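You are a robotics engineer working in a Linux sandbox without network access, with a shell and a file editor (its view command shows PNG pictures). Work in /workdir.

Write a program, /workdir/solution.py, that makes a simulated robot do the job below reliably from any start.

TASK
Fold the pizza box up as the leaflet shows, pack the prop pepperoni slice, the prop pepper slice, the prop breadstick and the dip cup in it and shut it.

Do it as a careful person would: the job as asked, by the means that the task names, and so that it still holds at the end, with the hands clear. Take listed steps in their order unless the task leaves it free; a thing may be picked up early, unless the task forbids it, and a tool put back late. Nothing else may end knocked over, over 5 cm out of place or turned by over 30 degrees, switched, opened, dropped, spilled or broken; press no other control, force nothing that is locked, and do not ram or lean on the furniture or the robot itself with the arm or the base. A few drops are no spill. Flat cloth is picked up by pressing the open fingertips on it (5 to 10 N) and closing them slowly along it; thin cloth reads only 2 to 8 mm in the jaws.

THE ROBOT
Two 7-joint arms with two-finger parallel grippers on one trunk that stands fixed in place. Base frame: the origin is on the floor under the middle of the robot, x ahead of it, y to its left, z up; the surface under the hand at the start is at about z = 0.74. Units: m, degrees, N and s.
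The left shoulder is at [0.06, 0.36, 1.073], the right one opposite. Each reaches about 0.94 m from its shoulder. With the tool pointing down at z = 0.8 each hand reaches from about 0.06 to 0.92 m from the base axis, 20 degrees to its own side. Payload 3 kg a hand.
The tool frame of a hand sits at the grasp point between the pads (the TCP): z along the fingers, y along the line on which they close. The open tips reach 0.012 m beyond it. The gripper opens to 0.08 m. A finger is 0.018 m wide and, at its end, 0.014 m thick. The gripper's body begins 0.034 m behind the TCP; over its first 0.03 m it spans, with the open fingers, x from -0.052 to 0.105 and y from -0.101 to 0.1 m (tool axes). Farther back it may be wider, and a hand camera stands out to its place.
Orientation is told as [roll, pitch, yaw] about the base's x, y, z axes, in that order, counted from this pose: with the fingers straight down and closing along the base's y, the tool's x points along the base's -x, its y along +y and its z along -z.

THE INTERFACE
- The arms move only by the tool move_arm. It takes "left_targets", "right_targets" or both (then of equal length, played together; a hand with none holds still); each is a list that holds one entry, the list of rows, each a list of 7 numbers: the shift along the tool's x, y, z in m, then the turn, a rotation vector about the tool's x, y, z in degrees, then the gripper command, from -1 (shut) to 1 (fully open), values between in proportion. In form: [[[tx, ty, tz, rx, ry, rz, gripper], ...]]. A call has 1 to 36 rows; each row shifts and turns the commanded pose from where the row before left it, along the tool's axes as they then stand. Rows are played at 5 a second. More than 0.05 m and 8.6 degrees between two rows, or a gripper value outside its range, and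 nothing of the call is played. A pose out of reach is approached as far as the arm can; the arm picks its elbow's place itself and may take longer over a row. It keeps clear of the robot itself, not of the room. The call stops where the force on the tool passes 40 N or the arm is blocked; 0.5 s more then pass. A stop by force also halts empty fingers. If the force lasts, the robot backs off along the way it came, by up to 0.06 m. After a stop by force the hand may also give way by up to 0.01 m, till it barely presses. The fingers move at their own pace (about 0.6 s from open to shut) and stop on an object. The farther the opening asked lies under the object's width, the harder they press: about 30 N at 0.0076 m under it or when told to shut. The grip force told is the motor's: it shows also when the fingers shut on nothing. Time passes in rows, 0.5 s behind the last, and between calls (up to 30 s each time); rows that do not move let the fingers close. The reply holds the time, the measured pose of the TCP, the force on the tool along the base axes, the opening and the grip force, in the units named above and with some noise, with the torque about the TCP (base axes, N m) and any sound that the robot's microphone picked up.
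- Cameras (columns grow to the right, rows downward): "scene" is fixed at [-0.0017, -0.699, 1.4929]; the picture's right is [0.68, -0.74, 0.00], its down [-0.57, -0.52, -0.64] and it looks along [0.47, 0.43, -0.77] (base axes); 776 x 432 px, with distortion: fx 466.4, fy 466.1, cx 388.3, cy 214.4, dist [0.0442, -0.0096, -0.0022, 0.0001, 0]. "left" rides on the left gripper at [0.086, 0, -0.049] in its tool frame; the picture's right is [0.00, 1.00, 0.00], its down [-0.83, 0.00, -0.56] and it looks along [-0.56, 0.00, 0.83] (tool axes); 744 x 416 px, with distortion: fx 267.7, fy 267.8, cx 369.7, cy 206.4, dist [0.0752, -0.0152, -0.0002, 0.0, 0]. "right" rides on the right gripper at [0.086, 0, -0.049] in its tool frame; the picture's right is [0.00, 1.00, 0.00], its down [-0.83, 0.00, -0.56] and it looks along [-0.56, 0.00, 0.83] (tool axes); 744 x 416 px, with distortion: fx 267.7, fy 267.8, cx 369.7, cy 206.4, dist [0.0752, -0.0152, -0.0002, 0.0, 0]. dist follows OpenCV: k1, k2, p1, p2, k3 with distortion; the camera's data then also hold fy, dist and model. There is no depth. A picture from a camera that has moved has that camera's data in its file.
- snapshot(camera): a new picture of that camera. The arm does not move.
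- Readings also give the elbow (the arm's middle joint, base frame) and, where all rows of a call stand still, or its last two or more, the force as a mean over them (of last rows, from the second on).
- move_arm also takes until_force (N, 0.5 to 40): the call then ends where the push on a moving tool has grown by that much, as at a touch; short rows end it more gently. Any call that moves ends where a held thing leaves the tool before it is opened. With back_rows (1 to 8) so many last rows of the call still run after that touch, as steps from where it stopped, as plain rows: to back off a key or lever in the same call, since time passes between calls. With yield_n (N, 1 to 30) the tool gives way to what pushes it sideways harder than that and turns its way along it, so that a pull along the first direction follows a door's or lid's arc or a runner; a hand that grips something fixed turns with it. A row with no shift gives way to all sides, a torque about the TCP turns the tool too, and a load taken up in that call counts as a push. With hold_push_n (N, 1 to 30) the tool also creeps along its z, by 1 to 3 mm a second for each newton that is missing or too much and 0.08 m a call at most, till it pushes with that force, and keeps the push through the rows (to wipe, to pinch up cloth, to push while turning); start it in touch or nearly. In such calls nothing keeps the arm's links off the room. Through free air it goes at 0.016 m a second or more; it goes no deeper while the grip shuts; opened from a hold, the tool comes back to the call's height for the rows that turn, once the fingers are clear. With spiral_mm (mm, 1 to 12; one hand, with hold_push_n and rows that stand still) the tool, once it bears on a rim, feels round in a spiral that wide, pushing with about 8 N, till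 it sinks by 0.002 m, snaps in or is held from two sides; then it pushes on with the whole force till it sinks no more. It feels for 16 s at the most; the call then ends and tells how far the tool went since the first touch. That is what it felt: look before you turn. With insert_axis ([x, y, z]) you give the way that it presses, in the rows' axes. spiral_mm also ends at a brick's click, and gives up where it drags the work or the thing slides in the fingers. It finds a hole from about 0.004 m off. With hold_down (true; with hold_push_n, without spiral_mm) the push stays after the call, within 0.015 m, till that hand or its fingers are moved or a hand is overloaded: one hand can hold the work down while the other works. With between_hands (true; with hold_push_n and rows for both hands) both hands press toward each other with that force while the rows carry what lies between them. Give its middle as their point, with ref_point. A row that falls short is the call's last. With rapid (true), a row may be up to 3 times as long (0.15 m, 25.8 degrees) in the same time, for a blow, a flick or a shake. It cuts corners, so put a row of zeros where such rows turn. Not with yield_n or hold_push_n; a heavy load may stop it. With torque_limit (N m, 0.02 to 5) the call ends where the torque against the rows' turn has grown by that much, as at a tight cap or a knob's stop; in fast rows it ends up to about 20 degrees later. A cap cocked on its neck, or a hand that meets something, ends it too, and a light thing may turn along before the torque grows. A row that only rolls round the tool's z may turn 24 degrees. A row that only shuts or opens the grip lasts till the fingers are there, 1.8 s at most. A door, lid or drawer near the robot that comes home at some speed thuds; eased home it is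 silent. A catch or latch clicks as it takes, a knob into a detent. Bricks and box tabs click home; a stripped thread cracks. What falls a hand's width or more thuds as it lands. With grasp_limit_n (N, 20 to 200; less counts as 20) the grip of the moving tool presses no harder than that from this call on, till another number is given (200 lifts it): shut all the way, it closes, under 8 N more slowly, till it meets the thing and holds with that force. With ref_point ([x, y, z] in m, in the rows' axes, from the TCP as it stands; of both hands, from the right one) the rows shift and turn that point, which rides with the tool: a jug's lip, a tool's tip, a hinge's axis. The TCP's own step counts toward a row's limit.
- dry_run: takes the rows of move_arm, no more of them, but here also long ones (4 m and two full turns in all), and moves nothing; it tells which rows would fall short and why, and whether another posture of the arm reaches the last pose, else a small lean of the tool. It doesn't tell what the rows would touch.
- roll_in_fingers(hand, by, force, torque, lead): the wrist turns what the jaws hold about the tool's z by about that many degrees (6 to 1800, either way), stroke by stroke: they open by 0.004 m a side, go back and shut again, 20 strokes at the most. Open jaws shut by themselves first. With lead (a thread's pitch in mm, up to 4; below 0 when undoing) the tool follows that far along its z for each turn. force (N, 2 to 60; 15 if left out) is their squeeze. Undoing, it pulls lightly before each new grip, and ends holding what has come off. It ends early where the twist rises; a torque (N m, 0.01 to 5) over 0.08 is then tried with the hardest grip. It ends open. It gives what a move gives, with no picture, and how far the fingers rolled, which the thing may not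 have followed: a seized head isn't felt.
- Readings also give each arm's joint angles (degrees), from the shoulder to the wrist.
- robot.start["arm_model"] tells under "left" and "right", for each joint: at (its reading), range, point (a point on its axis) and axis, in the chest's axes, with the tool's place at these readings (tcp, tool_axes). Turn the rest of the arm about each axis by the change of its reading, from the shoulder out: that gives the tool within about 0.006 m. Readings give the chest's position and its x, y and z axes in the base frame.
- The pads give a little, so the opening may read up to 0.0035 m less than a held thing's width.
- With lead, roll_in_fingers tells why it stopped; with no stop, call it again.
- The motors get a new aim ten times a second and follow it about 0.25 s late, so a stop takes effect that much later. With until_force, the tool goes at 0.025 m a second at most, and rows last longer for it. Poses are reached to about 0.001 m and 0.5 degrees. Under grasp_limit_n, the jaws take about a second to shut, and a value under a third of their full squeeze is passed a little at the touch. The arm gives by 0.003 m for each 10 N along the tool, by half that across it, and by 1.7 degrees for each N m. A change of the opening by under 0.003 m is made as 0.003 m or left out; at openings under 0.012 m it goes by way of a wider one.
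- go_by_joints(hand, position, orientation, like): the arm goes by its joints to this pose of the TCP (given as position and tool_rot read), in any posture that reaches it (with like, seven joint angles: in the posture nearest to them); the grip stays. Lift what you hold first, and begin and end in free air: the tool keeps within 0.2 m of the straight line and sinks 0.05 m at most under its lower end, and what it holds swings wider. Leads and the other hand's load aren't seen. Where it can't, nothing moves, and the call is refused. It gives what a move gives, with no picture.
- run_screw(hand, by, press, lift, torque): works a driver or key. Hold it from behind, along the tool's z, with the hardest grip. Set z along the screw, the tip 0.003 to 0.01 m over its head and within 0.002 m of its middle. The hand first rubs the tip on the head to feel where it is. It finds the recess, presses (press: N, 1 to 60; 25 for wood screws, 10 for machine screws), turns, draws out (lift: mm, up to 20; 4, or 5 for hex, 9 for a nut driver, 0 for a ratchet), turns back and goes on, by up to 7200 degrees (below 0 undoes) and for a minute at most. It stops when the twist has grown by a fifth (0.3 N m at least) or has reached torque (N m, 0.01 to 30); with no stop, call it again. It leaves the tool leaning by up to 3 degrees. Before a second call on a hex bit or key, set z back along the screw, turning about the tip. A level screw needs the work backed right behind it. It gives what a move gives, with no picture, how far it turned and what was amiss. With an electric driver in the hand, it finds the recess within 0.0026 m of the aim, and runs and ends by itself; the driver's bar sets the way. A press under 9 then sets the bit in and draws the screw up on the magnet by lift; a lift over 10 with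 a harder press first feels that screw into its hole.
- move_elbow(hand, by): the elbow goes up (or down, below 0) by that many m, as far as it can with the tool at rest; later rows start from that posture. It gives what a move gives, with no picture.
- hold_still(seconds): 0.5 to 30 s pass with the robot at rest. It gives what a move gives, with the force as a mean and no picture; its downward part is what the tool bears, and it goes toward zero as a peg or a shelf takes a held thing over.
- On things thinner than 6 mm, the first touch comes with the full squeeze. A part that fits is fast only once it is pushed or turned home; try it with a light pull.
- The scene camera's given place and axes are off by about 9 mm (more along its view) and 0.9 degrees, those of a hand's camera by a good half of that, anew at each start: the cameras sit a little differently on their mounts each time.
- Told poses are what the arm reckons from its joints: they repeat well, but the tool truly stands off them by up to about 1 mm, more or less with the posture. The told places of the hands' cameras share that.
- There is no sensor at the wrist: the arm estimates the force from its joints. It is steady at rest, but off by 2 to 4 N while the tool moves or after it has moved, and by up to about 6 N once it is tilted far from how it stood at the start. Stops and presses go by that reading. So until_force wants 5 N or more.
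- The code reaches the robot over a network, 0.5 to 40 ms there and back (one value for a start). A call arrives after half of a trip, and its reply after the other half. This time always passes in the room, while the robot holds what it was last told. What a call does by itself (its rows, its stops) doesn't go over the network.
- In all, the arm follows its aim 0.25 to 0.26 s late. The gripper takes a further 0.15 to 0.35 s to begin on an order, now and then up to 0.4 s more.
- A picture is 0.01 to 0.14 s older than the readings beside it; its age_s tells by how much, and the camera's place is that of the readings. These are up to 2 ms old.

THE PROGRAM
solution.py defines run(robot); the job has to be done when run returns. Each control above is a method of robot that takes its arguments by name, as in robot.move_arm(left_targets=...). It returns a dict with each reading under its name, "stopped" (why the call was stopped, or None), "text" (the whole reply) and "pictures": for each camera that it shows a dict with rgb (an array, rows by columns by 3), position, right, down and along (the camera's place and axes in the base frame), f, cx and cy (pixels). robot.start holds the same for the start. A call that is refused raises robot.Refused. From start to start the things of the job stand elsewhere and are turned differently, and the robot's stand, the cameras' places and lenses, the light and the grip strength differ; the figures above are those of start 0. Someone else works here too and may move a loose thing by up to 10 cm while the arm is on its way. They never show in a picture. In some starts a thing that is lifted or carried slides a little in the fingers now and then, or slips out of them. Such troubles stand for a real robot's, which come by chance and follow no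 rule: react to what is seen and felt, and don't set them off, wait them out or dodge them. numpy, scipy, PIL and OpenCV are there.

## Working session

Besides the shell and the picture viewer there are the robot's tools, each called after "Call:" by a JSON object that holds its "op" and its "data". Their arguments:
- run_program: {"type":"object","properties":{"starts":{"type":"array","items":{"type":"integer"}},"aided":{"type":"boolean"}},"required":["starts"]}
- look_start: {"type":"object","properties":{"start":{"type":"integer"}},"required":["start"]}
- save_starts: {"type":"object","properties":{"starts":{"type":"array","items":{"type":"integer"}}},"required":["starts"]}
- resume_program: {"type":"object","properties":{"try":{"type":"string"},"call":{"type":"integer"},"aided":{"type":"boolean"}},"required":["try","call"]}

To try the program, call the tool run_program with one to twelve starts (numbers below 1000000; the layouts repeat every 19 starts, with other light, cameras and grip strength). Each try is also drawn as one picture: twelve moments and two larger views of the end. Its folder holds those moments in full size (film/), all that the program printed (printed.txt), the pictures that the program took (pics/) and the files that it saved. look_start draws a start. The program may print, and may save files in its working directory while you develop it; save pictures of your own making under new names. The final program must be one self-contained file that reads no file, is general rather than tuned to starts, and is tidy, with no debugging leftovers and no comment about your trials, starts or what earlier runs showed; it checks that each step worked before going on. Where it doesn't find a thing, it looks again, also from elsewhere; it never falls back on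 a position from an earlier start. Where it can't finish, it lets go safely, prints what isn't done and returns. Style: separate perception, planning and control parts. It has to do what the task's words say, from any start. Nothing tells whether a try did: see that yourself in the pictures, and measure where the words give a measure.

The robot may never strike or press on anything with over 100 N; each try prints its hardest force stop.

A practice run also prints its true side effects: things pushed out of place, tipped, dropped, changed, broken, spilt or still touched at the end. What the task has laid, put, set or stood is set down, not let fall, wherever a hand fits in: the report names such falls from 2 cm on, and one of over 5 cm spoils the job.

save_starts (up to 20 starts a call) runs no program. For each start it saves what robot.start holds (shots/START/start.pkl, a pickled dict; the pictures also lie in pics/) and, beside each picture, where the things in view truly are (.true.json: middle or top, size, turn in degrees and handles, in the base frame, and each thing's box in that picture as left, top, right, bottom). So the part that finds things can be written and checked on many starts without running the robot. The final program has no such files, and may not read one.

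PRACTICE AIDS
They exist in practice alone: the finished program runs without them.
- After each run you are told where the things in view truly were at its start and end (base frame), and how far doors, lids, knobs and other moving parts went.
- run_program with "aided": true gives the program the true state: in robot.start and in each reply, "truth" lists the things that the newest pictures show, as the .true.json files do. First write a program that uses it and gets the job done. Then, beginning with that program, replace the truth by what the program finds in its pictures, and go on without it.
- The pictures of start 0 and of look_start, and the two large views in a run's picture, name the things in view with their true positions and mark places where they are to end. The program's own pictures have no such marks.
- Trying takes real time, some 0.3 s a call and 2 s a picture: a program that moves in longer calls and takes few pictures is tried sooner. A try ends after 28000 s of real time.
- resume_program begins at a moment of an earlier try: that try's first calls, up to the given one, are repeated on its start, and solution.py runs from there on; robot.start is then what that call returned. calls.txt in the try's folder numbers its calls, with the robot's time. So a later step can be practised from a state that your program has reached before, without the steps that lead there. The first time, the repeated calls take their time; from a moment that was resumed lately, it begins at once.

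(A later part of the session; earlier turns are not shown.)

```bash
cd /workdir && cat src/c_planning.py
```

```text
# ======================================================================================
# Planning
# ======================================================================================

HOVER = 130.0           # fingertips at this height pass over the box and the props
OUTWARD = {'left': 1, 'right': -1}      # the way along v in which each hand leaves the other alone


def on_box(box, point, axes, opening=None, spot=(0, 0, TIP)):
    """The pose that brings a spot of the hand to a point of the box frame."""
    axes = box.axes @ axes
    return Pose(box.to_table(point) - axes @ spot, axes, opening)


def low_corner(lean, y=0.0):
    """The middle of the fingertip's rounded corner that is lowest when the hand leans toward its camera."""
    return (5 * np.sign(lean), y, TIP - CORNER)


def shifted(pose, by):
    return pose._replace(position=pose.position + by)


def hovering(pose, height=HOVER):
    return shifted(pose, Z * max(0.0, height - (pose.position + TIP * pose.axes[:, 2])[2]))


def upright(hand, pose):
    return pose._replace(axes=hand_axes(hand_yaw(hand, pose.axes)))


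def from_shoulder(hand, pose):
    """Where the wrist is, counted from the shoulder."""
    return pose.position - 210 * pose.axes[:, 2] - SHOULDERS[hand]


def plain_posture(hand, pose):
    """Joint angles near those with which the arm takes an upright pose with its elbow on top."""
    wrist, mirror = from_shoulder(hand, pose), -OUTWARD[hand]
    bearing = np.degrees(np.arctan2(wrist[1], wrist[0]))
    return [mirror * bearing, 0, 0, 140, 0, 45, mirror * (bearing - hand_yaw(hand, pose.axes))]


def at_ease(hand, pose):
    """The pose moved to where the arm is neither folded up tight nor stretched out."""
    while np.linalg.norm(from_shoulder(hand, pose)[:2]) < 320:
        pose = shifted(pose, 5 * X)
    while np.linalg.norm(from_shoulder(hand, pose)) > 770:
        pose = shifted(pose, -5 * unit(from_shoulder(hand, pose) * [1, 1, 0]))
    return pose


def can_take(hand, pose, table):
    """Is the pose within the arm's reach, with the arm clear of the trunk and the hand of the leaflet?"""
    wrist = from_shoulder(hand, pose)
    return (310 < np.linalg.norm(wrist[:2]) < 82 + np.sqrt(719 ** 2 - wrist[2] ** 2)
            and -OUTWARD[hand] * wrist[1] < 2 * wrist[0]
            and abs(hand_yaw(hand, pose.axes) - YAW_MIDDLE[hand]) < YAW_PLAY
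            and table.fixed_room(np.vstack([HAND_BODY @ pose.axes.T + pose.position, *finger_shapes(pose)])).min() > 7)


def standoff(pose, table):
    """The pose drawn toward the robot until the hand can turn freely."""
    while table.fixed_room(pose.position * [1, 1, 0]) < 130 and pose.position[0] > 450:
        pose = shifted(pose, -10 * X)
    return pose


# --- Places to look from and to work at -------------------------------------------------

def survey_poses(wide):
    """Pairs of poses whose pictures cover the table."""
    spread = 130 * wide
    return [{hand: Pose(np.array([x, y + OUTWARD[hand] * spread, 330]), hand_axes(-OUTWARD[hand] * yaw), opening)
             for hand, y in (('left', left), ('right', right))}
            for x, left, right, yaw, opening in (
                (380, 200, -330, 0, 0), (540, 260, -400, 80, OPEN), (520, 200, -330, 165, OPEN))]


def viewing_poses(box):
    """Poses from which the two cameras show the whole box."""
    lid_is_up = box.angles['back wall'] > 15
    return {'left': on_box(box, (-80, 140, 228), hand_axes(0), OPEN),
            'right': on_box(box, (-80, -380, 280) if lid_is_up else (-80, -260, 228), hand_axes(0), OPEN)}


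def calibration_poses(box):
    """Close views of the blank from several sides, which tell a camera's error from the box's place."""
    return [{'left': on_box(box, (u, 70, z), hand_axes(-yaw), OPEN),
             'right': on_box(box, (u, -230, z), hand_axes(yaw), OPEN)}
            for u, z, yaw in ((-50, 130, 0), (0, 170, 90), (40, 140, 170))]


# The box's poses for folding the tray, for the flap and the near wing, and for all that follows.
Places = namedtuple('Places', 'tray rim lid')


def working_places(table):
    """Poses at which both arms reach the work, on the table and short of the leaflet."""
    strip = table.grid.points[np.abs(table.grid.points[:, 0, 1] + 120) < 230].reshape(-1, 2)
    near = np.median([row[table.edge_room(row) > 0, 0].min(initial=900)
                      for row in strip.reshape(-1, table.grid.shape[1], 2)])
    far = strip[table.grid.look_up(table.fixed, strip) > 0, 0].min(initial=2000)
    tray, rim = min(max(500, near + 165), far - 280), max(495, near + 155)
    y = 95 + 1.2 * (rim - 495)
    return Places(np.array([tray, -110 + 1.2 * max(0, 500 - tray), 0]),
                  np.array([rim, y, 0]), np.array([min(rim, far - 255), y, 0]))


def working_room(box, ahead, grid):
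    """Mask of the part of the table that the box and the hands will sweep at the places still ahead."""
    def area(pose, u, back, front):
        return Box(*pose).to_table([(-u, back, 0), (u, back, 0), (u, front, 0), (-u, front, 0)])

    shapes = [area(pose, *extent) for pose in ahead[-2:] for extent in ((120, -420, 130), (190, -420, -150))]
    if len(ahead) == len(Places._fields):
        shapes += [area(ahead[0], 165, -420, 175), area(ahead[0], 105, 0, 240)]
    shapes += [np.vstack(box.moved_to(box.pose + share * (ahead[0] - box.pose)).corners())
               for share in np.linspace(0, 1, 6)]
    return grid.paint(shapes)


# --- Pushing the flat blank by its edges ------------------------------------------------

BLANK_MIDDLE = np.array([0.0, -88.0, 0.0])
BLANK_GYRATION = 165.0
PUSH_SPOTS = (
    [(np.array([s * u, v, 0.0]), -s * X) for s in (-1, 1)
     for u, v in [(SIDE_U + WALL, v) for v in (-72, -35, 15, 70)] + [(WING_U + WING, v) for v in (-225, -285)]]
    + [(np.array([u, FLAP_V - FLAP, 0.0]), Y) for u in (-45, 0, 45)] + [(np.array([0.0, 202.0, 0.0]), -Y)])
Push = namedtuple('Push', 'hand spot path result')


def pushed(box, spot, length):
    """The box after a push square to its edge that takes its middle so far."""
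    point, inward = spot
    angle = np.degrees(length * np.cross(point - BLANK_MIDDLE, inward)[2] / BLANK_GYRATION ** 2)
    middle = box.to_table(BLANK_MIDDLE + length * np.sinc(angle / 360) * turn(Z, angle / 2) @ inward)
    yaw = box.pose[2] + angle
    return box.moved_to([*(middle - turn(Z, yaw) @ BLANK_MIDDLE)[:2], yaw])


def push_path(box, spot, length, yaw, lean):
    """Poses of closed fingers whose narrow side skims the table behind the edge. The first is short of it."""
    point, inward = spot
    axes = hand_axes(yaw, lean, inward)
    corner = low_corner(axes[:, 0] @ inward)
    return [on_box(pushed(box, spot, done), point - gap * inward + CORNER * Z, axes, 0, corner)
            for done, gap in [(0, 16)] + [(done, 3.6) for done in np.linspace(0, length, 2 + int(length / 25))]]


def plan_push(box, goal, table, props, avoid=()):
    """The one push that takes the blank nearest to the goal, other than by these pairs of hand and spot."""
    def distance(b):
        gap = b.to_table(BLANK_MIDDLE) - Box(*goal).to_table(BLANK_MIDDLE)
        return np.hypot(np.linalg.norm(gap), 1.3 * BLANK_GYRATION * np.radians(wrap(b.pose[2] - goal[2])))

    def room(points):
        gaps = [np.linalg.norm(points[:, None, :2] - prop_hull(p)[::3, :2], axis=2).min() for p in props]
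        return min([table.fixed_room(points).min()] + gaps)

    rim = EDGES.points[::4]
    needed = min(15, room(box.to_table(rim)) - 4)
    options = [(distance(pushed(box, spot, length)), index, length)
               for index, spot in enumerate(PUSH_SPOTS) for length in range(8, 200, 8)]
    for left_over, index, length in sorted(options):
        if left_over > distance(box) - 3:
            break
        spot = PUSH_SPOTS[index]
        stages = [pushed(box, spot, done) for done in np.linspace(0, length, 6)[1:]]
        if any(room(b.to_table(rim)) < needed or table.edge_room(b.to_table(BLANK_MIDDLE)) < 90 for b in stages):
            continue
        square = np.degrees(np.arctan2(spot[1][1], spot[1][0]))
        hands = HANDS if box.to_table(spot[0])[1] > 0 else HANDS[::-1]
        for lean, hand in [(lean, hand) for lean in (0, 12, 24) for hand in hands if (hand, index) not in avoid]:
            for yaw in sorted((square, square + 180), key=lambda a: abs(wrap(a + box.pose[2] + 20 * OUTWARD[hand]))):
                path = push_path(box, spot, length, yaw, lean)
                if (all(can_take(hand, pose, table) for pose in path + [hovering(path[0])])
                        and room(np.vstack(finger_shapes(path[0]))) > 10):
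                    return Push(hand, index, path, stages[-1])
    return None


# --- Taking and setting down the props --------------------------------------------------

Grasp = namedtuple('Grasp', 'hand pose width upright')


def is_clear(pose, box, props):
    """Can the open hand come straight down to this pose without meeting the box or these props?"""
    grid = Grid(pose.position, 130, 2.0)
    corners = box.corners()
    fingers = grid.paint([f[f[:, 2] < 35] for f in finger_shapes(pose, 2) if f[:, 2].min() < 35])
    if (fingers & grid.paint([prop_hull(p) for p in props])).any():
        return False
    if (grid.paint(finger_shapes(pose)) & grid.paint([c for c in corners if c[:, 2].max() > 8])).any():
        return False
    body = (HAND_BODY @ pose.axes.T + pose.position)[np.abs(HAND_BODY[:, 0]) < 60]
    return not (grid.paint([body]) & grid.paint([c for c in corners if c[:, 2].max() > body[:, 2].min() - 2])).any()


def plan_grasp(prop, box, others, table, z=0.0):
    """The plainest grasp of a prop: upright and across its short side where reach and room allow."""
    kind = KINDS[prop.kind]
    sides = [(yaw, kind.width, 0) for yaw in range(90, 450, 30 if prop.kind == 'dip cup' else 180)]
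    if 'slice' in prop.kind:
        sides += [(yaw, kind.length, 30) for yaw in (0, 180)]
    tilts = (0, -10, 10) if prop.kind == 'breadstick' else (0,)
    options = [(penalty + abs(lean) + 2 * abs(tilt) + (24 - gap) / 4 + lift + 60 * (hand == 'right')
                + abs(wrap(prop.pose[2] + yaw - 0.7 * YAW_MIDDLE[hand])) / 60,
                hand, prop.pose[2] + yaw, width, lean, tilt, gap, lift)
               for hand in HANDS for yaw, width, penalty in sides for lean in (0, -10, 10, -20, 20, -28, 28)
               for tilt in tilts for gap in (24, 10) for lift in (0, 3)]
    for _, hand, yaw, width, lean, tilt, gap, lift in sorted(options):
        axes = hand_axes(yaw) @ turn(Y, lean) @ turn(X, tilt)
        opening = min(OPEN, width + gap)
        tips = raised(prop.pose[:2], z + kind.grip + lift + (opening / 2 + FINGER) * abs(sind(tilt)) / 2)
        pose = Pose(tips - TIP * axes[:, 2], axes, opening)
        if can_take(hand, pose, table) and can_take(hand, hovering(pose), table) and is_clear(pose, box, others):
            return Grasp(hand, pose, width, hand == 'left' and lean == tilt == 0 and width == kind.width)
    return None


def carried_to(grasp, prop, pose, rise=0.0):
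    """The hand's pose that puts the grasped prop at a new pose, so much higher than it stood."""
    spin = turn(Z, pose[2] - prop.pose[2])
    offset = grasp.pose.position - raised(prop.pose[:2], 0)
    return Pose(raised(pose[:2], rise) + spin @ offset, spin @ grasp.pose.axes, None)


def plan_parking(grasp, prop, others, room, table):
    """A pose for a prop outside the working room, where the left hand can take it upright."""
    grid = table.grid
    reach = np.linalg.norm(grid.points - SHOULDERS['left'][:2], axis=2)
    own_reach = np.linalg.norm(grid.points - SHOULDERS[grasp.hand][:2], axis=2)
    radius = KINDS[prop.kind].length / 2 + 8
    slack = np.min([grid.distance(room) - radius, table.from_edge - radius, table.from_fixed - 115,
                    770 - reach, 790 - own_reach, reach - 335]
                   + [np.linalg.norm(grid.points - p.pose[:2], axis=2) - radius - KINDS[p.kind].length / 2 - 20
                      for p in others], 0)
    merit = np.minimum(slack, 15) - 0.02 * np.linalg.norm(grid.points - prop.pose[:2], axis=2)
    best = np.unravel_index(merit.argmax(), merit.shape)
    if slack[best] < -12:
        return None
    for spin in sorted(range(-180, 180, 15), key=lambda a: abs(wrap(prop.pose[2] + a, 180)) + abs(a) / 4):
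        pose = np.array([*grid.points[best], prop.pose[2] + spin])
        if can_take(grasp.hand, carried_to(grasp, prop, pose)._replace(opening=OPEN), table):
            return pose
    return None


def slot_pose(grasp, prop, box):
    """The prop's pose in its slot, turned so that the hand closes along u with its camera at the front wall."""
    spin = box.pose[2] - 90 - hand_yaw('left', grasp.pose.axes)
    return np.array([*box.to_table(raised(KINDS[prop.kind].slot, 0))[:2], prop.pose[2] + spin])


# --- Folding ----------------------------------------------------------------------------

# One hand pins the card down at a point while the other works; it may lean toward its camera.
Pin = namedtuple('Pin', 'hand point yaw lean opening')
# A panel that is lifted off the table by its edge: where along the crease, and how far it is
# bent, since a crease keeps only about 0.6 of that. bite is the fingers' preload on the edge.
# The hand leans back from the panel, and aside to keep its wrist off the other arm.
Fold = namedtuple('Fold', 'hand place yaw height peak bite lean aside pin')
FOLDS = {
    'near wall': Fold('right', -25, 90, WALL, 151, 6.5, 8, 0, Pin('left', (54, 20), -180, 24, 70)),
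    'far wall': Fold('left', 22, -90, WALL, 151, 7.0, 8, 16, Pin('right', (-52, -18), 0, 10, OPEN)),
    'flap': Fold('right', 0, 0, FLAP, 135, 5.5, 8, 0, Pin('left', (0, -170), -90, 0, 70)),
    'near wing': Fold('right', -280, 90, WING, 166, 7.0, 6, 0, Pin('left', (54, -235), -180, 23, 70)),
    'far wing': Fold('left', -218, -90, WING, 166, 7.0, 4, 16, Pin('right', (-51, -262), 0, 10, OPEN)),
}
EAR_HANDS = {'front': ('left', Pin('right', (0, -152), 0, 0, 70)), 'back': ('right', Pin('left', (0, 152), 0, 0, 70))}
EAR_PEAK = 150
SKIM_LEAN = 2.3         # just enough to keep the inner finger off the card


def pin_pose(box, pin):
    """The pose in which the pinning fingers just touch the card."""
    axes = hand_axes(pin.yaw) @ turn(Y, -pin.lean)
    return on_box(box, (*pin.point, CARD + CORNER), axes, pin.opening, low_corner(pin.lean))


class Crease:
    """Finger poses in the plane across a flat panel's crease: s runs from the crease toward the edge."""

    def __init__(self, box, name):
        self.box, self.fold, self.outward = box, FOLDS[name], PANELS[name].outward
        self.origin = PANELS[name].crease * [1, 1, 0] + self.fold.place * (X + Y - np.abs(self.outward))

    def finger(self, s, z, lean, opening, y):
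        axes = hand_axes(self.fold.yaw, lean, self.outward) @ turn(Y, -self.fold.aside)
        corner = low_corner(self.fold.aside, y * np.sign(axes[:, 1] @ self.outward))
        return on_box(self.box, self.origin + s * self.outward + (z + CORNER) * Z, axes, opening, corner)

    def pad(self, s, z):
        """The outer finger of the open hand, by the lower edge of its pad."""
        return self.finger(s, z, SKIM_LEAN, OPEN, OPEN / 2)

    def back(self, s, z, lean=SKIM_LEAN):
        """The closed hand, by the lower edge of the inner finger's back."""
        return self.finger(s, z, lean, 0, -FINGER)

    def pad_offset(self, measured, s, z):
        """How far a measured pose is from pad(s, z), outward and upward."""
        gap = (measured.position - self.pad(s, z).position) @ self.box.axes
        return gap @ self.outward, gap[2]

    def move_by(self, s, z):
        self.origin = self.origin + s * self.outward + z * Z

    def prying(self, bite, top=32):
        """The pad bears on the edge and takes it up along its arc by friction, then lets go of it."""
        edge = self.fold.height
        path = [self.pad(edge - x, -0.2) for x in np.linspace(3, bite, 5)[1:]]
        path += [self.pad((edge - bite) * cosd(a), max(0.6, (edge - bite) * sind(a)))
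                 for a in (2, 5, *np.linspace(10, top, 4))]
        z = (edge + 4) * sind(top)
        return path, [self.pad((edge + 4) * cosd(top), z), self.pad(edge + 8, z)]

    def bending(self, start, bite, peak):
        """The back of the closed fingers takes the panel on from the start to the peak, then comes back."""
        def on_edge(angle, bite):
            lap, lean = np.interp(angle, [10, 45, 76], [6, 7, 11]), np.interp(angle, [10, 45], [SKIM_LEAN, fold.lean])
            s, z = face(angle, edge - bite)
            return self.back(s - lap * sind(lean), max(1.8, z - lap), lean)

        def face(angle, radius):
            return (radius * cosd(angle) + CARD / 2 * sind(angle),
                    radius * sind(angle) + CARD / 2 * (1 - cosd(angle)))

        fold, edge, radius = self.fold, self.fold.height, self.fold.height - 13
        path = [self.back(edge + 12, z) for z in (30, 12, 5)]
        path += [on_edge(start, x) for x in (-8, -4, -2, *np.linspace(-1, bite, 7))]
        path += [on_edge(a, np.interp(a, [35, 60], [bite, 0])) for a in np.linspace(start, 76, 14)[1:]]
        angles = np.linspace(90, peak, 6)
        path += [self.back(*face(a, radius), lean) for a, lean in zip(angles, np.linspace(fold.lean, 15, 6))]
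        return path, path[-2:-7:-2] + [self.back(s * edge, radius, fold.lean) for s in (0.4, 0.6)]


def ear_pose(box, name, angle, gap=0.0, rise=0.0):
    """Closed fingers against the outside of an ear that is folded by the angle."""
    side, end = PANELS[PANELS[name].parent].outward, PANELS[name].outward
    along, normal = end * cosd(angle) - side * sind(angle), side * cosd(angle) + end * sind(angle)
    corner = 9 * np.clip(4 * cosd(angle), -1, 1) * side + FINGER * min(1, 4 * sind(angle)) * end
    point = (SIDE_U + 1.5) * side + EAR_V * end + 46 * along + (CARD / 2 + gap) * normal + corner + (11 + rise) * Z
    return on_box(box, point, hand_axes(0, np.interp(angle, [0, 60, 90, 120], [6, 14, 14, 6]), normal), 0)


def wall_grip(box, name):
    """The pose in which a hand holds a standing wall by its faces."""
    if name == 'near wall':
        return on_box(box, (-SIDE_U, -58, 22), hand_axes(90))
    return on_box(box, (0, 93, 25), hand_axes(0))


def pitched(box, pose, v, angle):
    """A pose that rides with the box as this is tipped about the line across it at v."""
    spin, pivot = turn(box.axes[:, 0], angle), box.to_table((0, v, 0))
    return Pose(pivot + spin @ (pose.position - pivot), spin @ pose.axes, None)


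def front_back(box, v, z, lean, opening=0.0):
    """The left hand, closing along v, by the back of the finger that faces the tray."""
    return on_box(box, (0, v, z), hand_axes(0, lean), opening, (0, -opening / 2 - FINGER, TIP))


def front_pad(box, v, z, lean, opening):
    """The left hand, closing along v, by the pad of the finger that stays outside the front wall."""
    return on_box(box, (0, v, z), hand_axes(0, lean), opening, (0, opening / 2, TIP))


def inner_wall_point(angle, curl, reach):
    """(v, z) on the outside of the inner wall, with the front wall at the angle and its top curled."""
    way = [heading(a)[:2] for a in (angle, angle + curl / 2, angle + curl, angle + curl - 90)]
    return (END_V, CARD / 2) + WALL * way[0] + ROLL * way[1] + reach * way[2] + CARD / 2 * way[3]


def front_raising(box):
    """The fingers, under the end of the inner wall, stand the front wall up and open behind it."""
    path = [front_back(box, *(inner_wall_point(a, 16, 47) - 15 * heading(65)[:2]), 25) for a in (20, 30, 40, 50)]
    path += [front_back(box, *inner_wall_point(a, 12, 32), lean) for a, lean in ((60, 28), (70, 33), (80, 39), (87, 45))]
    return path, [front_back(box, *inner_wall_point(87, 12, 32), 45, w) for w in (15, 30, 45, 45, 45)]


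def front_rolling(box):
    """One finger backs the front wall while the other takes the inner wall over and down; then they pinch."""
    over = [(120, 46, 45, 45), (110, 45, 45, 45), (99.5, 45, 45, 45), (99, 44, 30, 42), (99, 42, 15, 38),
            (99, 40, 0, 35), (99, 30, 0, 30)]
    pinch = [(99, 22, 0, 30), (99, 14, 0, 27), (99, 13, 0, 23), (99, 15, 0, 23), (98.5, 15, 0, 19), (98.5, 15, 0, 15)]
    return [front_pad(box, *p) for p in over], [front_pad(box, *p) for p in pinch]


def lid_point(total, reach):
    """(v, z) on the outside of the lid when the back wall and the lid are folded by the total together."""
    back = min(90, 0.72 * total)
    way = [heading(180 - a)[:2] for a in (back, total, total - 90)]
    return (-END_V, CARD / 2) + WALL * way[0] + reach * way[1] + CARD / 2 * way[2]


def behind_lid(box, v, z, lean, depth=9):
    """The right hand, by the narrow side of its fingers, behind the lid."""
    return on_box(box, (0, v, z), hand_axes(90, lean, -Y), 60, (-depth, 0, TIP - 1.5))


def lid_pose(box, total, reach, lean, depth=9):
    return behind_lid(box, *lid_point(total, reach), lean, depth)


def before_front(box, v, z):
    """The left hand, by the narrow side of its fingers, in front of the box."""
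    return on_box(box, (0, v, z), hand_axes(-90, 45), 60, (-8, 0, TIP - 1.5))
```

```bash
cd /workdir && cat src/b_perception.py
```

```text
# ======================================================================================
# Perception
# ======================================================================================

TABLE_TINT = -0.15      # log(blue / red), counted from the table's, above which a pixel is table
FOOD_TINT = -0.62       # ... below which it is one of the coloured props
PEPPER_GREEN = -0.52    # log(green / red), counted likewise, that most of the pepper topping exceeds
MOUNT_SPREAD = np.array([3.5, 3.5, 3.5, 0.4, 0.4, 0.4])


class View:
    """A picture of a hand camera. mount is that camera's error of place and axes, shared by its views."""

    def __init__(self, hand, picture, mount, fingers):
        self.hand, self.mount = hand, mount
        self.told_position = np.asarray(picture['position']) * 1000 - TABLE_ORIGIN
        told = np.column_stack([picture['right'], picture['down'], picture['along']])
        self.told_axes = Rotation.from_matrix(told).as_matrix()
        self.focal = np.array([picture['f'], picture.get('fy', picture['f'])])
        self.centre = np.array([picture['cx'], picture['cy']])
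        self.distortion = picture.get('dist', np.zeros(5))
        rgb = np.float32(picture['rgb'])
        self.red = rgb[..., 0].copy()
        self.usable = np.ones(self.red.shape, np.float32)
        for finger in fingers:
            outline = cv2.convexHull(np.int32(self.project(finger)))
            cv2.fillConvexPoly(self.usable, outline, 0)
        soft = cv2.blur(rgb, (3, 3)) + 4
        tint, greenness = np.log(soft[..., 2] / soft[..., 0]), np.log(soft[..., 1] / soft[..., 0])
        table = (self.usable > 0) & (tint > np.percentile(tint[self.usable > 0], 98) - 0.12)
        self.tint, self.greenness = tint - np.median(tint[table]), greenness - np.median(greenness[table])

    @property
    def position(self):
        return self.told_position + self.told_axes @ self.mount[:3]

    @property
    def axes(self):
        return self.told_axes @ cv2.Rodrigues(np.radians(self.mount[3:]))[0]

    def project(self, points):
        """Pixels of points of the table frame; far outside the picture for points behind the lens."""
        local = (points - self.position) @ self.axes
        depth = np.maximum(local[..., 2], 1e-3)
        x, y = local[..., 0] / depth, local[..., 1] / depth
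        r = np.minimum(x * x + y * y, 3.5)
        k1, k2, p1, p2, k3 = self.distortion
        scale = 1 + r * (k1 + r * (k2 + r * k3))
        x, y = np.clip(x, -9, 9), np.clip(y, -9, 9)
        bent = np.stack([x * scale + 2 * p1 * x * y + p2 * (r + 2 * x * x),
                         y * scale + p1 * (r + 2 * y * y) + 2 * p2 * x * y], -1)
        return bent * self.focal + self.centre

    def sample(self, image, pixels):
        pixels = np.float32(pixels)
        flat = pixels.reshape(-1, pixels.shape[-2], 2)
        return cv2.remap(image, flat, None, cv2.INTER_LINEAR).reshape(pixels.shape[:-1])

    def from_above(self, grid):
        """The tint, and where it is seen, over a grid on the table."""
        pixels = self.project(raised(grid.points, 0))
        return self.sample(self.tint, pixels), self.sample(self.usable, pixels) > 0.99

    def on_table(self, points):
        """Where points seem to lie on the table, seen from this camera."""
        eye = self.position
        return eye[:2] + (points[:, :2] - eye[:2]) * (eye[2] / np.maximum(eye[2] - points[:, 2:], 30))


class Grid:
    """A square raster on the table: columns along x, rows along y."""

    def __init__(self, middle, reach, step):
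        self.step = step
        ticks = step * np.arange(-int(reach / step), int(reach / step) + 1)
        self.points = np.stack(np.meshgrid(ticks + middle[0], ticks + middle[1]), -1)
        self.shape = self.points.shape[:2]

    def cells(self, points):
        return (np.asarray(points)[..., :2] - self.points[0, 0]) / self.step

    def places(self, cells):
        return cells * self.step + self.points[0, 0]

    def paint(self, shapes):
        """Mask of the convex hulls of these sets of points."""
        mask = np.zeros(self.shape, np.uint8)
        for shape in shapes:
            cv2.fillConvexPoly(mask, cv2.convexHull(np.int32(self.cells(shape) * 16)), 1, shift=4)
        return mask

    def grown(self, mask, by):
        size = 2 * int(round(by / self.step)) + 1
        return cv2.dilate(np.uint8(mask), cv2.getStructuringElement(cv2.MORPH_ELLIPSE, (size, size)))

    def distance(self, mask):
        """Distance of each cell from the mask."""
        return cv2.distanceTransform(np.uint8(mask == 0), cv2.DIST_L2, 5) * self.step

    def look_up(self, image, points):
        column, row = np.moveaxis(np.int32(np.round(self.cells(points))), -1, 0)
        return image[np.clip(row, 0, self.shape[0] - 1), np.clip(column, 0, self.shape[1] - 1)]


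# --- The box: its outline is searched from above, then its edges are fitted ---------------

class EdgeModel:
    """Points along the edges of the panels, and the planes that bound each panel."""

    def __init__(self, spacing=9.0):
        points, tangents, owners = [], [], []
        self.planes = np.zeros((len(PANELS), 9, 4))
        self.planes[..., 3] = 1
        self.white = np.ones((len(PANELS), 9), bool)
        for i, (name, panel) in enumerate(PANELS.items()):
            self.planes[i, :2] = [(0, 0, 1, CARD), (0, 0, -1, 0)]
            joined = [panel] * bool(panel.parent) + [p for p in PANELS.values() if p.parent == name]
            for k, (a, b) in enumerate(zip(panel.outline, np.roll(panel.outline, -1, 0))):
                tangent = raised(unit(b - a), 0)
                normal = np.cross(tangent, Z)
                self.planes[i, 2 + k] = (*normal, normal[:2] @ a)
                self.white[i, 2 + k] = any(np.abs((np.array([a, b]) - p.crease[:2]) @ p.outward[:2]).max() < 0.1
                                           for p in joined)
                count = int(np.linalg.norm(b - a) / spacing)
                for share in (np.arange(count) + 0.5) / max(count, 1):
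                    for z in (0, CARD):
                        points.append(raised(a + share * (b - a), z))
                        tangents.append(tangent)
                        owners.append(i)
        self.points, self.tangents, self.owners = np.array(points), np.array(tangents), np.array(owners)
        self.carried = {crease: np.array([hangs_on(name, crease) for name in PANELS]) for crease in CREASES}

    def cast(self, axes, origins, eye, targets):
        """What the rays from the eye to the targets meet first: is it the box, is it white, how far."""
        normals = np.einsum('pij,pkj->pki', axes, self.planes[..., :3])
        room = self.planes[..., 3] - np.einsum('pki,pi->pk', normals, eye - origins)
        closing = (np.float32(targets - eye) @ np.float32(normals.reshape(-1, 3).T)).reshape(-1, *room.shape)
        reach = np.float32(room) / np.where(closing == 0, np.float32(1e-9), closing)
        entries = np.where(closing < 0, reach, np.float32(0))
        entry, leaving = entries.max(2), np.where(closing >= 0, reach, np.float32(9)).min(2)
        entry = np.where((entry < leaving) & (entry > 0), entry, np.inf)
        rays, first = np.arange(len(targets)), entry.argmin(1)
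        hit = np.isfinite(entry[rays, first])
        return hit, hit & self.white[first, entries[rays, first].argmax(1)], entry[rays, first]

    def visible(self, view, box, only=None):
        """The edge points that a view should show as white card next to a cut edge or the table."""
        axes, origins = map(np.array, zip(*box.frames().values()))
        chosen = np.ones(len(self.owners), bool) if only is None else self.carried[only][self.owners]
        owners = self.owners[chosen]
        points = np.einsum('nij,nj->ni', axes[owners], self.points[chosen]) + origins[owners]
        tangents = np.einsum('nij,nj->ni', axes[owners], self.tangents[chosen])
        keep = view.sample(view.usable, view.project(points)[:, None] + SURROUND).min(1) > 0.99
        owners, points, tangents = owners[keep], points[keep], tangents[keep]
        if not len(points):
            return None
        eye = view.position
        across = unit(np.cross(points - eye, tangents))
        pixel = ((points - eye) @ view.axes[:, 2] / view.focal[0])[:, None] * across
        offsets = np.array([-2.0, -0.1, 0.1, 0.8, -0.8, 2.0])[:, None, None]
        hit, white, depth = (a.reshape(len(offsets), -1) for a in
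                             self.cast(axes, origins, eye, (points + offsets * pixel).reshape(-1, 3)))
        forward = white[0] & white[1] & ~white[2] & ~white[3]
        backward = white[5] & white[2] & ~white[1] & ~white[4]
        keep = (forward | backward) & (np.minimum(depth[1], depth[2]) > 0.985)
        if not keep.any():
            return None
        outward = np.where(forward[:, None], across, -across)[keep]
        points, pixels = points[keep], view.project(points[keep])
        along = unit(view.project(points + tangents[keep]) - pixels)
        normals = along[:, ::-1] * [1, -1]
        normals *= np.sign(np.sum(normals * (view.project(points + outward) - pixels), 1))[:, None]
        return Edges(owners[keep], points, pixels, normals, ~np.where(forward, hit[5], hit[0])[keep])


Edges = namedtuple('Edges', 'owners points pixels normals on_table')
SURROUND = np.array([(-4, -4), (-4, 4), (4, -4), (4, 4)])
EDGES = EdgeModel()


def measure_edges(view, edges, reach):
    """For each edge point: how many pixels out a step from bright to dark lies, and whether there is one."""
    steps = np.arange(-reach - 3, reach + 3.1, 0.5)
    lines = edges.pixels[:, None] + steps[:, None] * edges.normals[:, None]
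    aside = edges.normals[:, None, ::-1] * [1, -1]
    red = np.mean([view.sample(view.red, lines + k * aside) for k in (-2, -1, 0, 1, 2)], 0)
    table = view.sample(view.tint, lines) > TABLE_TINT
    drop = red[:, 4:-8] - red[:, 8:-4]
    contrast = drop / (red[:, 4:-8] + 10)
    good = (contrast > 0.1) & ~table[:, :-12]
    good[:, 1:-1] &= (drop[:, 1:-1] >= drop[:, :-2]) & (drop[:, 1:-1] >= drop[:, 2:])
    good[:, [0, -1]] = False
    if reach > 4:
        good &= table[:, 12:] | ~edges.on_table[:, None]
    offsets = steps[6:-6]
    merit = good * np.minimum(contrast, 0.3) * np.exp(-0.5 * (offsets / reach) ** 2)
    rows, best = np.arange(len(merit)), np.clip(merit.argmax(1), 1, len(offsets) - 2)
    before, peak, after = (drop[rows, best + k] for k in (-1, 0, 1))
    fine = 0.25 * (after - before) / np.maximum(2 * peak - before - after, 1e-3)
    return offsets[best] + np.clip(fine, -0.5, 0.5), merit.max(1) > 0


def edge_slopes(view, box, edges, creases):
    """How the edge points move across the picture with the box's pose, its creases and the camera's mount."""
    pull = np.stack([np.sum((view.project(edges.points + 0.1 * axis) - edges.pixels) * edges.normals, 1) / 0.1
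                     for axis in (X, Y, Z)], 1)
    frames = box.frames()
    columns = [pull[:, 0], pull[:, 1], np.radians(np.cross(edges.points - box.origin, pull)[:, 2])]
    for name in creases:
        axes, origin = frames[name]
        lever = edges.points - (axes @ PANELS[name].crease + origin)
        torque = np.cross(lever, pull) @ (axes @ np.cross(PANELS[name].outward, Z))
        columns.append(np.radians(torque) * EDGES.carried[name][edges.owners])
    mount = np.zeros((len(pull), len(HANDS), 6))
    mount[:, HANDS.index(view.hand)] = -np.hstack([
        pull @ view.axes, np.radians(np.cross(edges.points - view.position, pull)) @ view.axes])
    return np.hstack([np.stack(columns, 1), mount.reshape(len(pull), -1)])


def fit_box(views, box, creases=(), reaches=(8, 5, 3, 2, 2), mounts=None):
    """Fit the box's pose and these creases to the pictures; given the mounts, correct those as well.

    Returns the box and the share of its expected edge points that were found.
    """
    first, share = box, 0.0
    for reach in reaches:
        slopes, offsets, expected = [], [], 0
        for view in views:
            edges = EDGES.visible(view, box)
            if edges:
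                offset, found = measure_edges(view, edges, reach)
                slopes.append(edge_slopes(view, box, edges, creases)[found])
                offsets.append(offset[found])
                expected += len(found)
        if sum(map(len, offsets)) < 20:
            return first, 0.0
        slopes, offsets = np.vstack(slopes), np.concatenate(offsets)
        drift = [*(box.pose - first.pose), *(box.angles[c] - first.angles[c] for c in creases)]
        spread = [30, 30, 10] + [4] * len(creases)
        if mounts is None:
            slopes = slopes[:, :len(drift)]
        else:
            drift, spread = drift + [*mounts.ravel()], spread + [*MOUNT_SPREAD] * len(HANDS)
        stiffness = 1 / np.square(spread)
        step = np.zeros(len(drift))
        for scale in (reach, reach / 2, reach / 4, reach / 4):
            weights = 1 / (1 + ((offsets - slopes @ step) / scale) ** 2)
            step = np.linalg.solve(slopes.T * weights @ slopes + np.diag(stiffness),
                                   slopes.T @ (weights * offsets) - stiffness * drift)
        share = np.sum(np.abs(offsets - slopes @ step) < 1.3) / expected
        box = box.moved_to(box.pose + step[:3]).folded(
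            {c: box.angles[c] + d for c, d in zip(creases, step[3:])})
        if mounts is not None:
            mounts += step[-mounts.size:].reshape(mounts.shape)
    return box, share


def agreement(views, box, only=None):
    """How well the pictures bear out the edges of the box, or of the panels beyond one crease."""
    total = 0.0
    for view in views:
        edges = EDGES.visible(view, box, only)
        if edges:
            offset, found = measure_edges(view, edges, 2.5)
            total += np.sum(found * np.exp(-0.5 * (offset / 1.5) ** 2) - 0.3)
    return total


def covers_table(views, box, only):
    """How much of the panels beyond a crease would stand where the pictures show bare table."""
    points = np.vstack([0.75 * corners + 0.25 * corners.mean(0)
                        for name, corners in zip(PANELS, box.corners()) if hangs_on(name, only)])
    return sum(np.sum((view.sample(view.tint, pixels) > TABLE_TINT) & (view.sample(view.usable, pixels) > 0.99))
               for view in views for pixels in [view.project(points)])


def search_creases(views, box, crease, guesses):
    """The box with the guess (angles by crease, all beyond this one) that suits the pictures clearly best."""
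    boxes = [box] + [box.folded(guess) for guess in guesses]
    return max(boxes, key=lambda b: agreement(views, b, crease) - 2 * covers_table(views, b, crease) + 5 * (b is box))


def search_box(views, box, reach, turns, step=6.0):
    """The place near the box's where its outline best matches what is not table."""
    size = step * int(470 / step)
    area, patch = Grid(box.origin, reach + size, step), Grid(box.origin, size, step)
    seen = [np.float32(np.where(tint > TABLE_TINT, -1, 1) * usable)
            for tint, usable in (view.from_above(area) for view in views)]
    best = (-np.inf, box.pose)
    for angle in turns:
        corners = box.moved_to(box.pose + [0, 0, angle]).corners()
        score = 0
        for view, image in zip(views, seen):
            shape = patch.paint([view.on_table(c) for c in corners])
            core = 1 - patch.grown(1 - shape, 30)
            pattern = np.float32(2.0 * shape - patch.grown(shape, 30) - 0.7 * core)
            score = score + cv2.matchTemplate(image, pattern, cv2.TM_CCORR)
        _, top, _, cell = cv2.minMaxLoc(score)
        shift = (np.array(cell) - (len(score) - 1) / 2) * step
        best = max(best, (top, box.pose + [*shift, angle]), key=lambda b: b[0])
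    return box.moved_to(best[1])


# --- The props and the table ------------------------------------------------------------

BEARINGS = np.array([heading(a)[:2] for a in range(0, 360, 3)]).T


def fit_prop(view, outline, kind, z):
    """Lay the outline of a kind of prop, standing at the height z, over one seen from above."""
    extent = (outline @ BEARINGS).max(0)

    def misfit(guess):
        swell = guess[3]
        gaps = (view.on_table(prop_hull(Prop(kind, guess[:3], 0), z)) @ BEARINGS).max(0) + swell - extent
        return np.append(gaps, 5 * swell)

    middle, _, angle = cv2.minAreaRect(np.float32(outline))
    best = min((least_squares(misfit, [*middle, angle + extra, 0], max_nfev=20) for extra in (0, 90)),
               key=lambda fit: fit.cost)
    return Prop(kind, best.x[:3], np.sqrt(np.mean(best.fun ** 2)))


def name_slice(view, prop, z):
    """Tell the slices apart by their topping: green rings or red discs."""
    topping = np.array([(x, y, z + 16) for x in np.arange(-20, 21, 1.0) for y in np.arange(-29, 30, 1.0)])
    pixels = view.project(topping @ turn(Z, prop.pose[2]).T + raised(prop.pose[:2], 0))
    green = np.percentile(view.sample(view.greenness, pixels), 25) > PEPPER_GREEN
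    return prop._replace(kind='pepper slice' if green else 'pepperoni slice')


def find_props(view, grid, box, within=None, z=0.0):
    """The props that a view shows whole on a grid, inside the mask within."""
    tint, usable = view.from_above(grid)
    if within is not None:
        usable &= within
    food = usable & (tint < FOOD_TINT)
    card = grid.grown(grid.paint([view.on_table(c) for c in box.corners()]), 6) > 0
    pale = usable & (tint < TABLE_TINT) & ~card & (grid.grown(food, 5) == 0)
    props = []
    for kinds, mask in ((('pepper slice', 'breadstick'), food), (('dip cup',), pale)):
        mask = cv2.morphologyEx(np.uint8(mask), cv2.MORPH_OPEN, np.ones((5, 5), np.uint8))
        for contour in cv2.findContours(mask, cv2.RETR_EXTERNAL, cv2.CHAIN_APPROX_NONE)[0]:
            if not 1100 < cv2.contourArea(contour) * grid.step ** 2 < 12000:
                continue
            outline = grid.places(contour[:, 0])
            blob = grid.paint([outline])
            ring = grid.grown(blob, 8) > grid.grown(blob, 4)
            if not usable[ring].all() or np.mean(((tint > TABLE_TINT) | card)[ring]) < 0.6:
                continue
            prop = min((fit_prop(view, outline, kind, z) for kind in kinds), key=lambda p: p.misfit)
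            if prop.misfit < 2.5:
                props.append(name_slice(view, prop, z) if 'slice' in prop.kind else prop)
    return props


def filled_share(view, prop):
    """How much of the place where a prop should stand shows something other than the table."""
    grid = Grid(prop.pose, 110, 1.5)
    tint, usable = view.from_above(grid)
    inside = usable & (grid.grown(1 - grid.paint([view.on_table(prop_hull(prop))]), 5) == 0)
    return np.sum(tint[inside] < TABLE_TINT) / max(1, inside.sum())


def best_sightings(views, grid, box, within):
    """Each kind of prop that the views show, as its steepest and cleanest view has it."""
    sightings = [(np.linalg.norm(view.position[:2] - prop.pose[:2]) + 150 * prop.misfit, prop)
                 for view in views for prop in find_props(view, grid, box, within)]
    props = {}
    for _, prop in sorted(sightings, key=lambda sighting: sighting[0]):
        if all(np.linalg.norm(prop.pose[:2] - other.pose[:2]) > 25 for other in props.values()):
            props.setdefault(prop.kind, prop)
    return props


class Table:
    """The table top as a map: how far each place is from its edge and from things that stay on it."""

    def __init__(self, views, box):
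        self.grid = grid = Grid((550, -100), 800, 4.0)
        tints, usable = map(np.array, zip(*[view.from_above(grid) for view in views]))
        seen, bare = usable.sum(0), (usable & (tints > TABLE_TINT)).sum(0)
        top = cv2.morphologyEx(np.uint8(2 * bare > np.maximum(seen, 2)), cv2.MORPH_OPEN, np.ones((3, 3), np.uint8))
        contours = cv2.findContours(top, cv2.RETR_EXTERNAL, cv2.CHAIN_APPROX_SIMPLE)[0]
        corners = grid.places(cv2.boxPoints(cv2.minAreaRect(max(contours, key=cv2.contourArea))))
        self.from_edge = grid.distance(1 - grid.paint([corners]))
        blank = grid.grown(grid.paint(box.corners()), 12)
        covered = np.uint8((self.from_edge > 12) & (seen > 0) & (bare == 0) & (blank == 0))
        self.fixed = cv2.morphologyEx(covered, cv2.MORPH_OPEN, np.ones((23, 23), np.uint8))
        self.from_fixed = grid.distance(self.fixed)

    def edge_room(self, points):
        return self.grid.look_up(self.from_edge, points)

    def fixed_room(self, points):
        """Distance of points from the leaflet, which stands like a tent and leans away from the robot."""
        return self.grid.look_up(self.from_fixed, points - 0.3 * points[..., 2:] * X)
```

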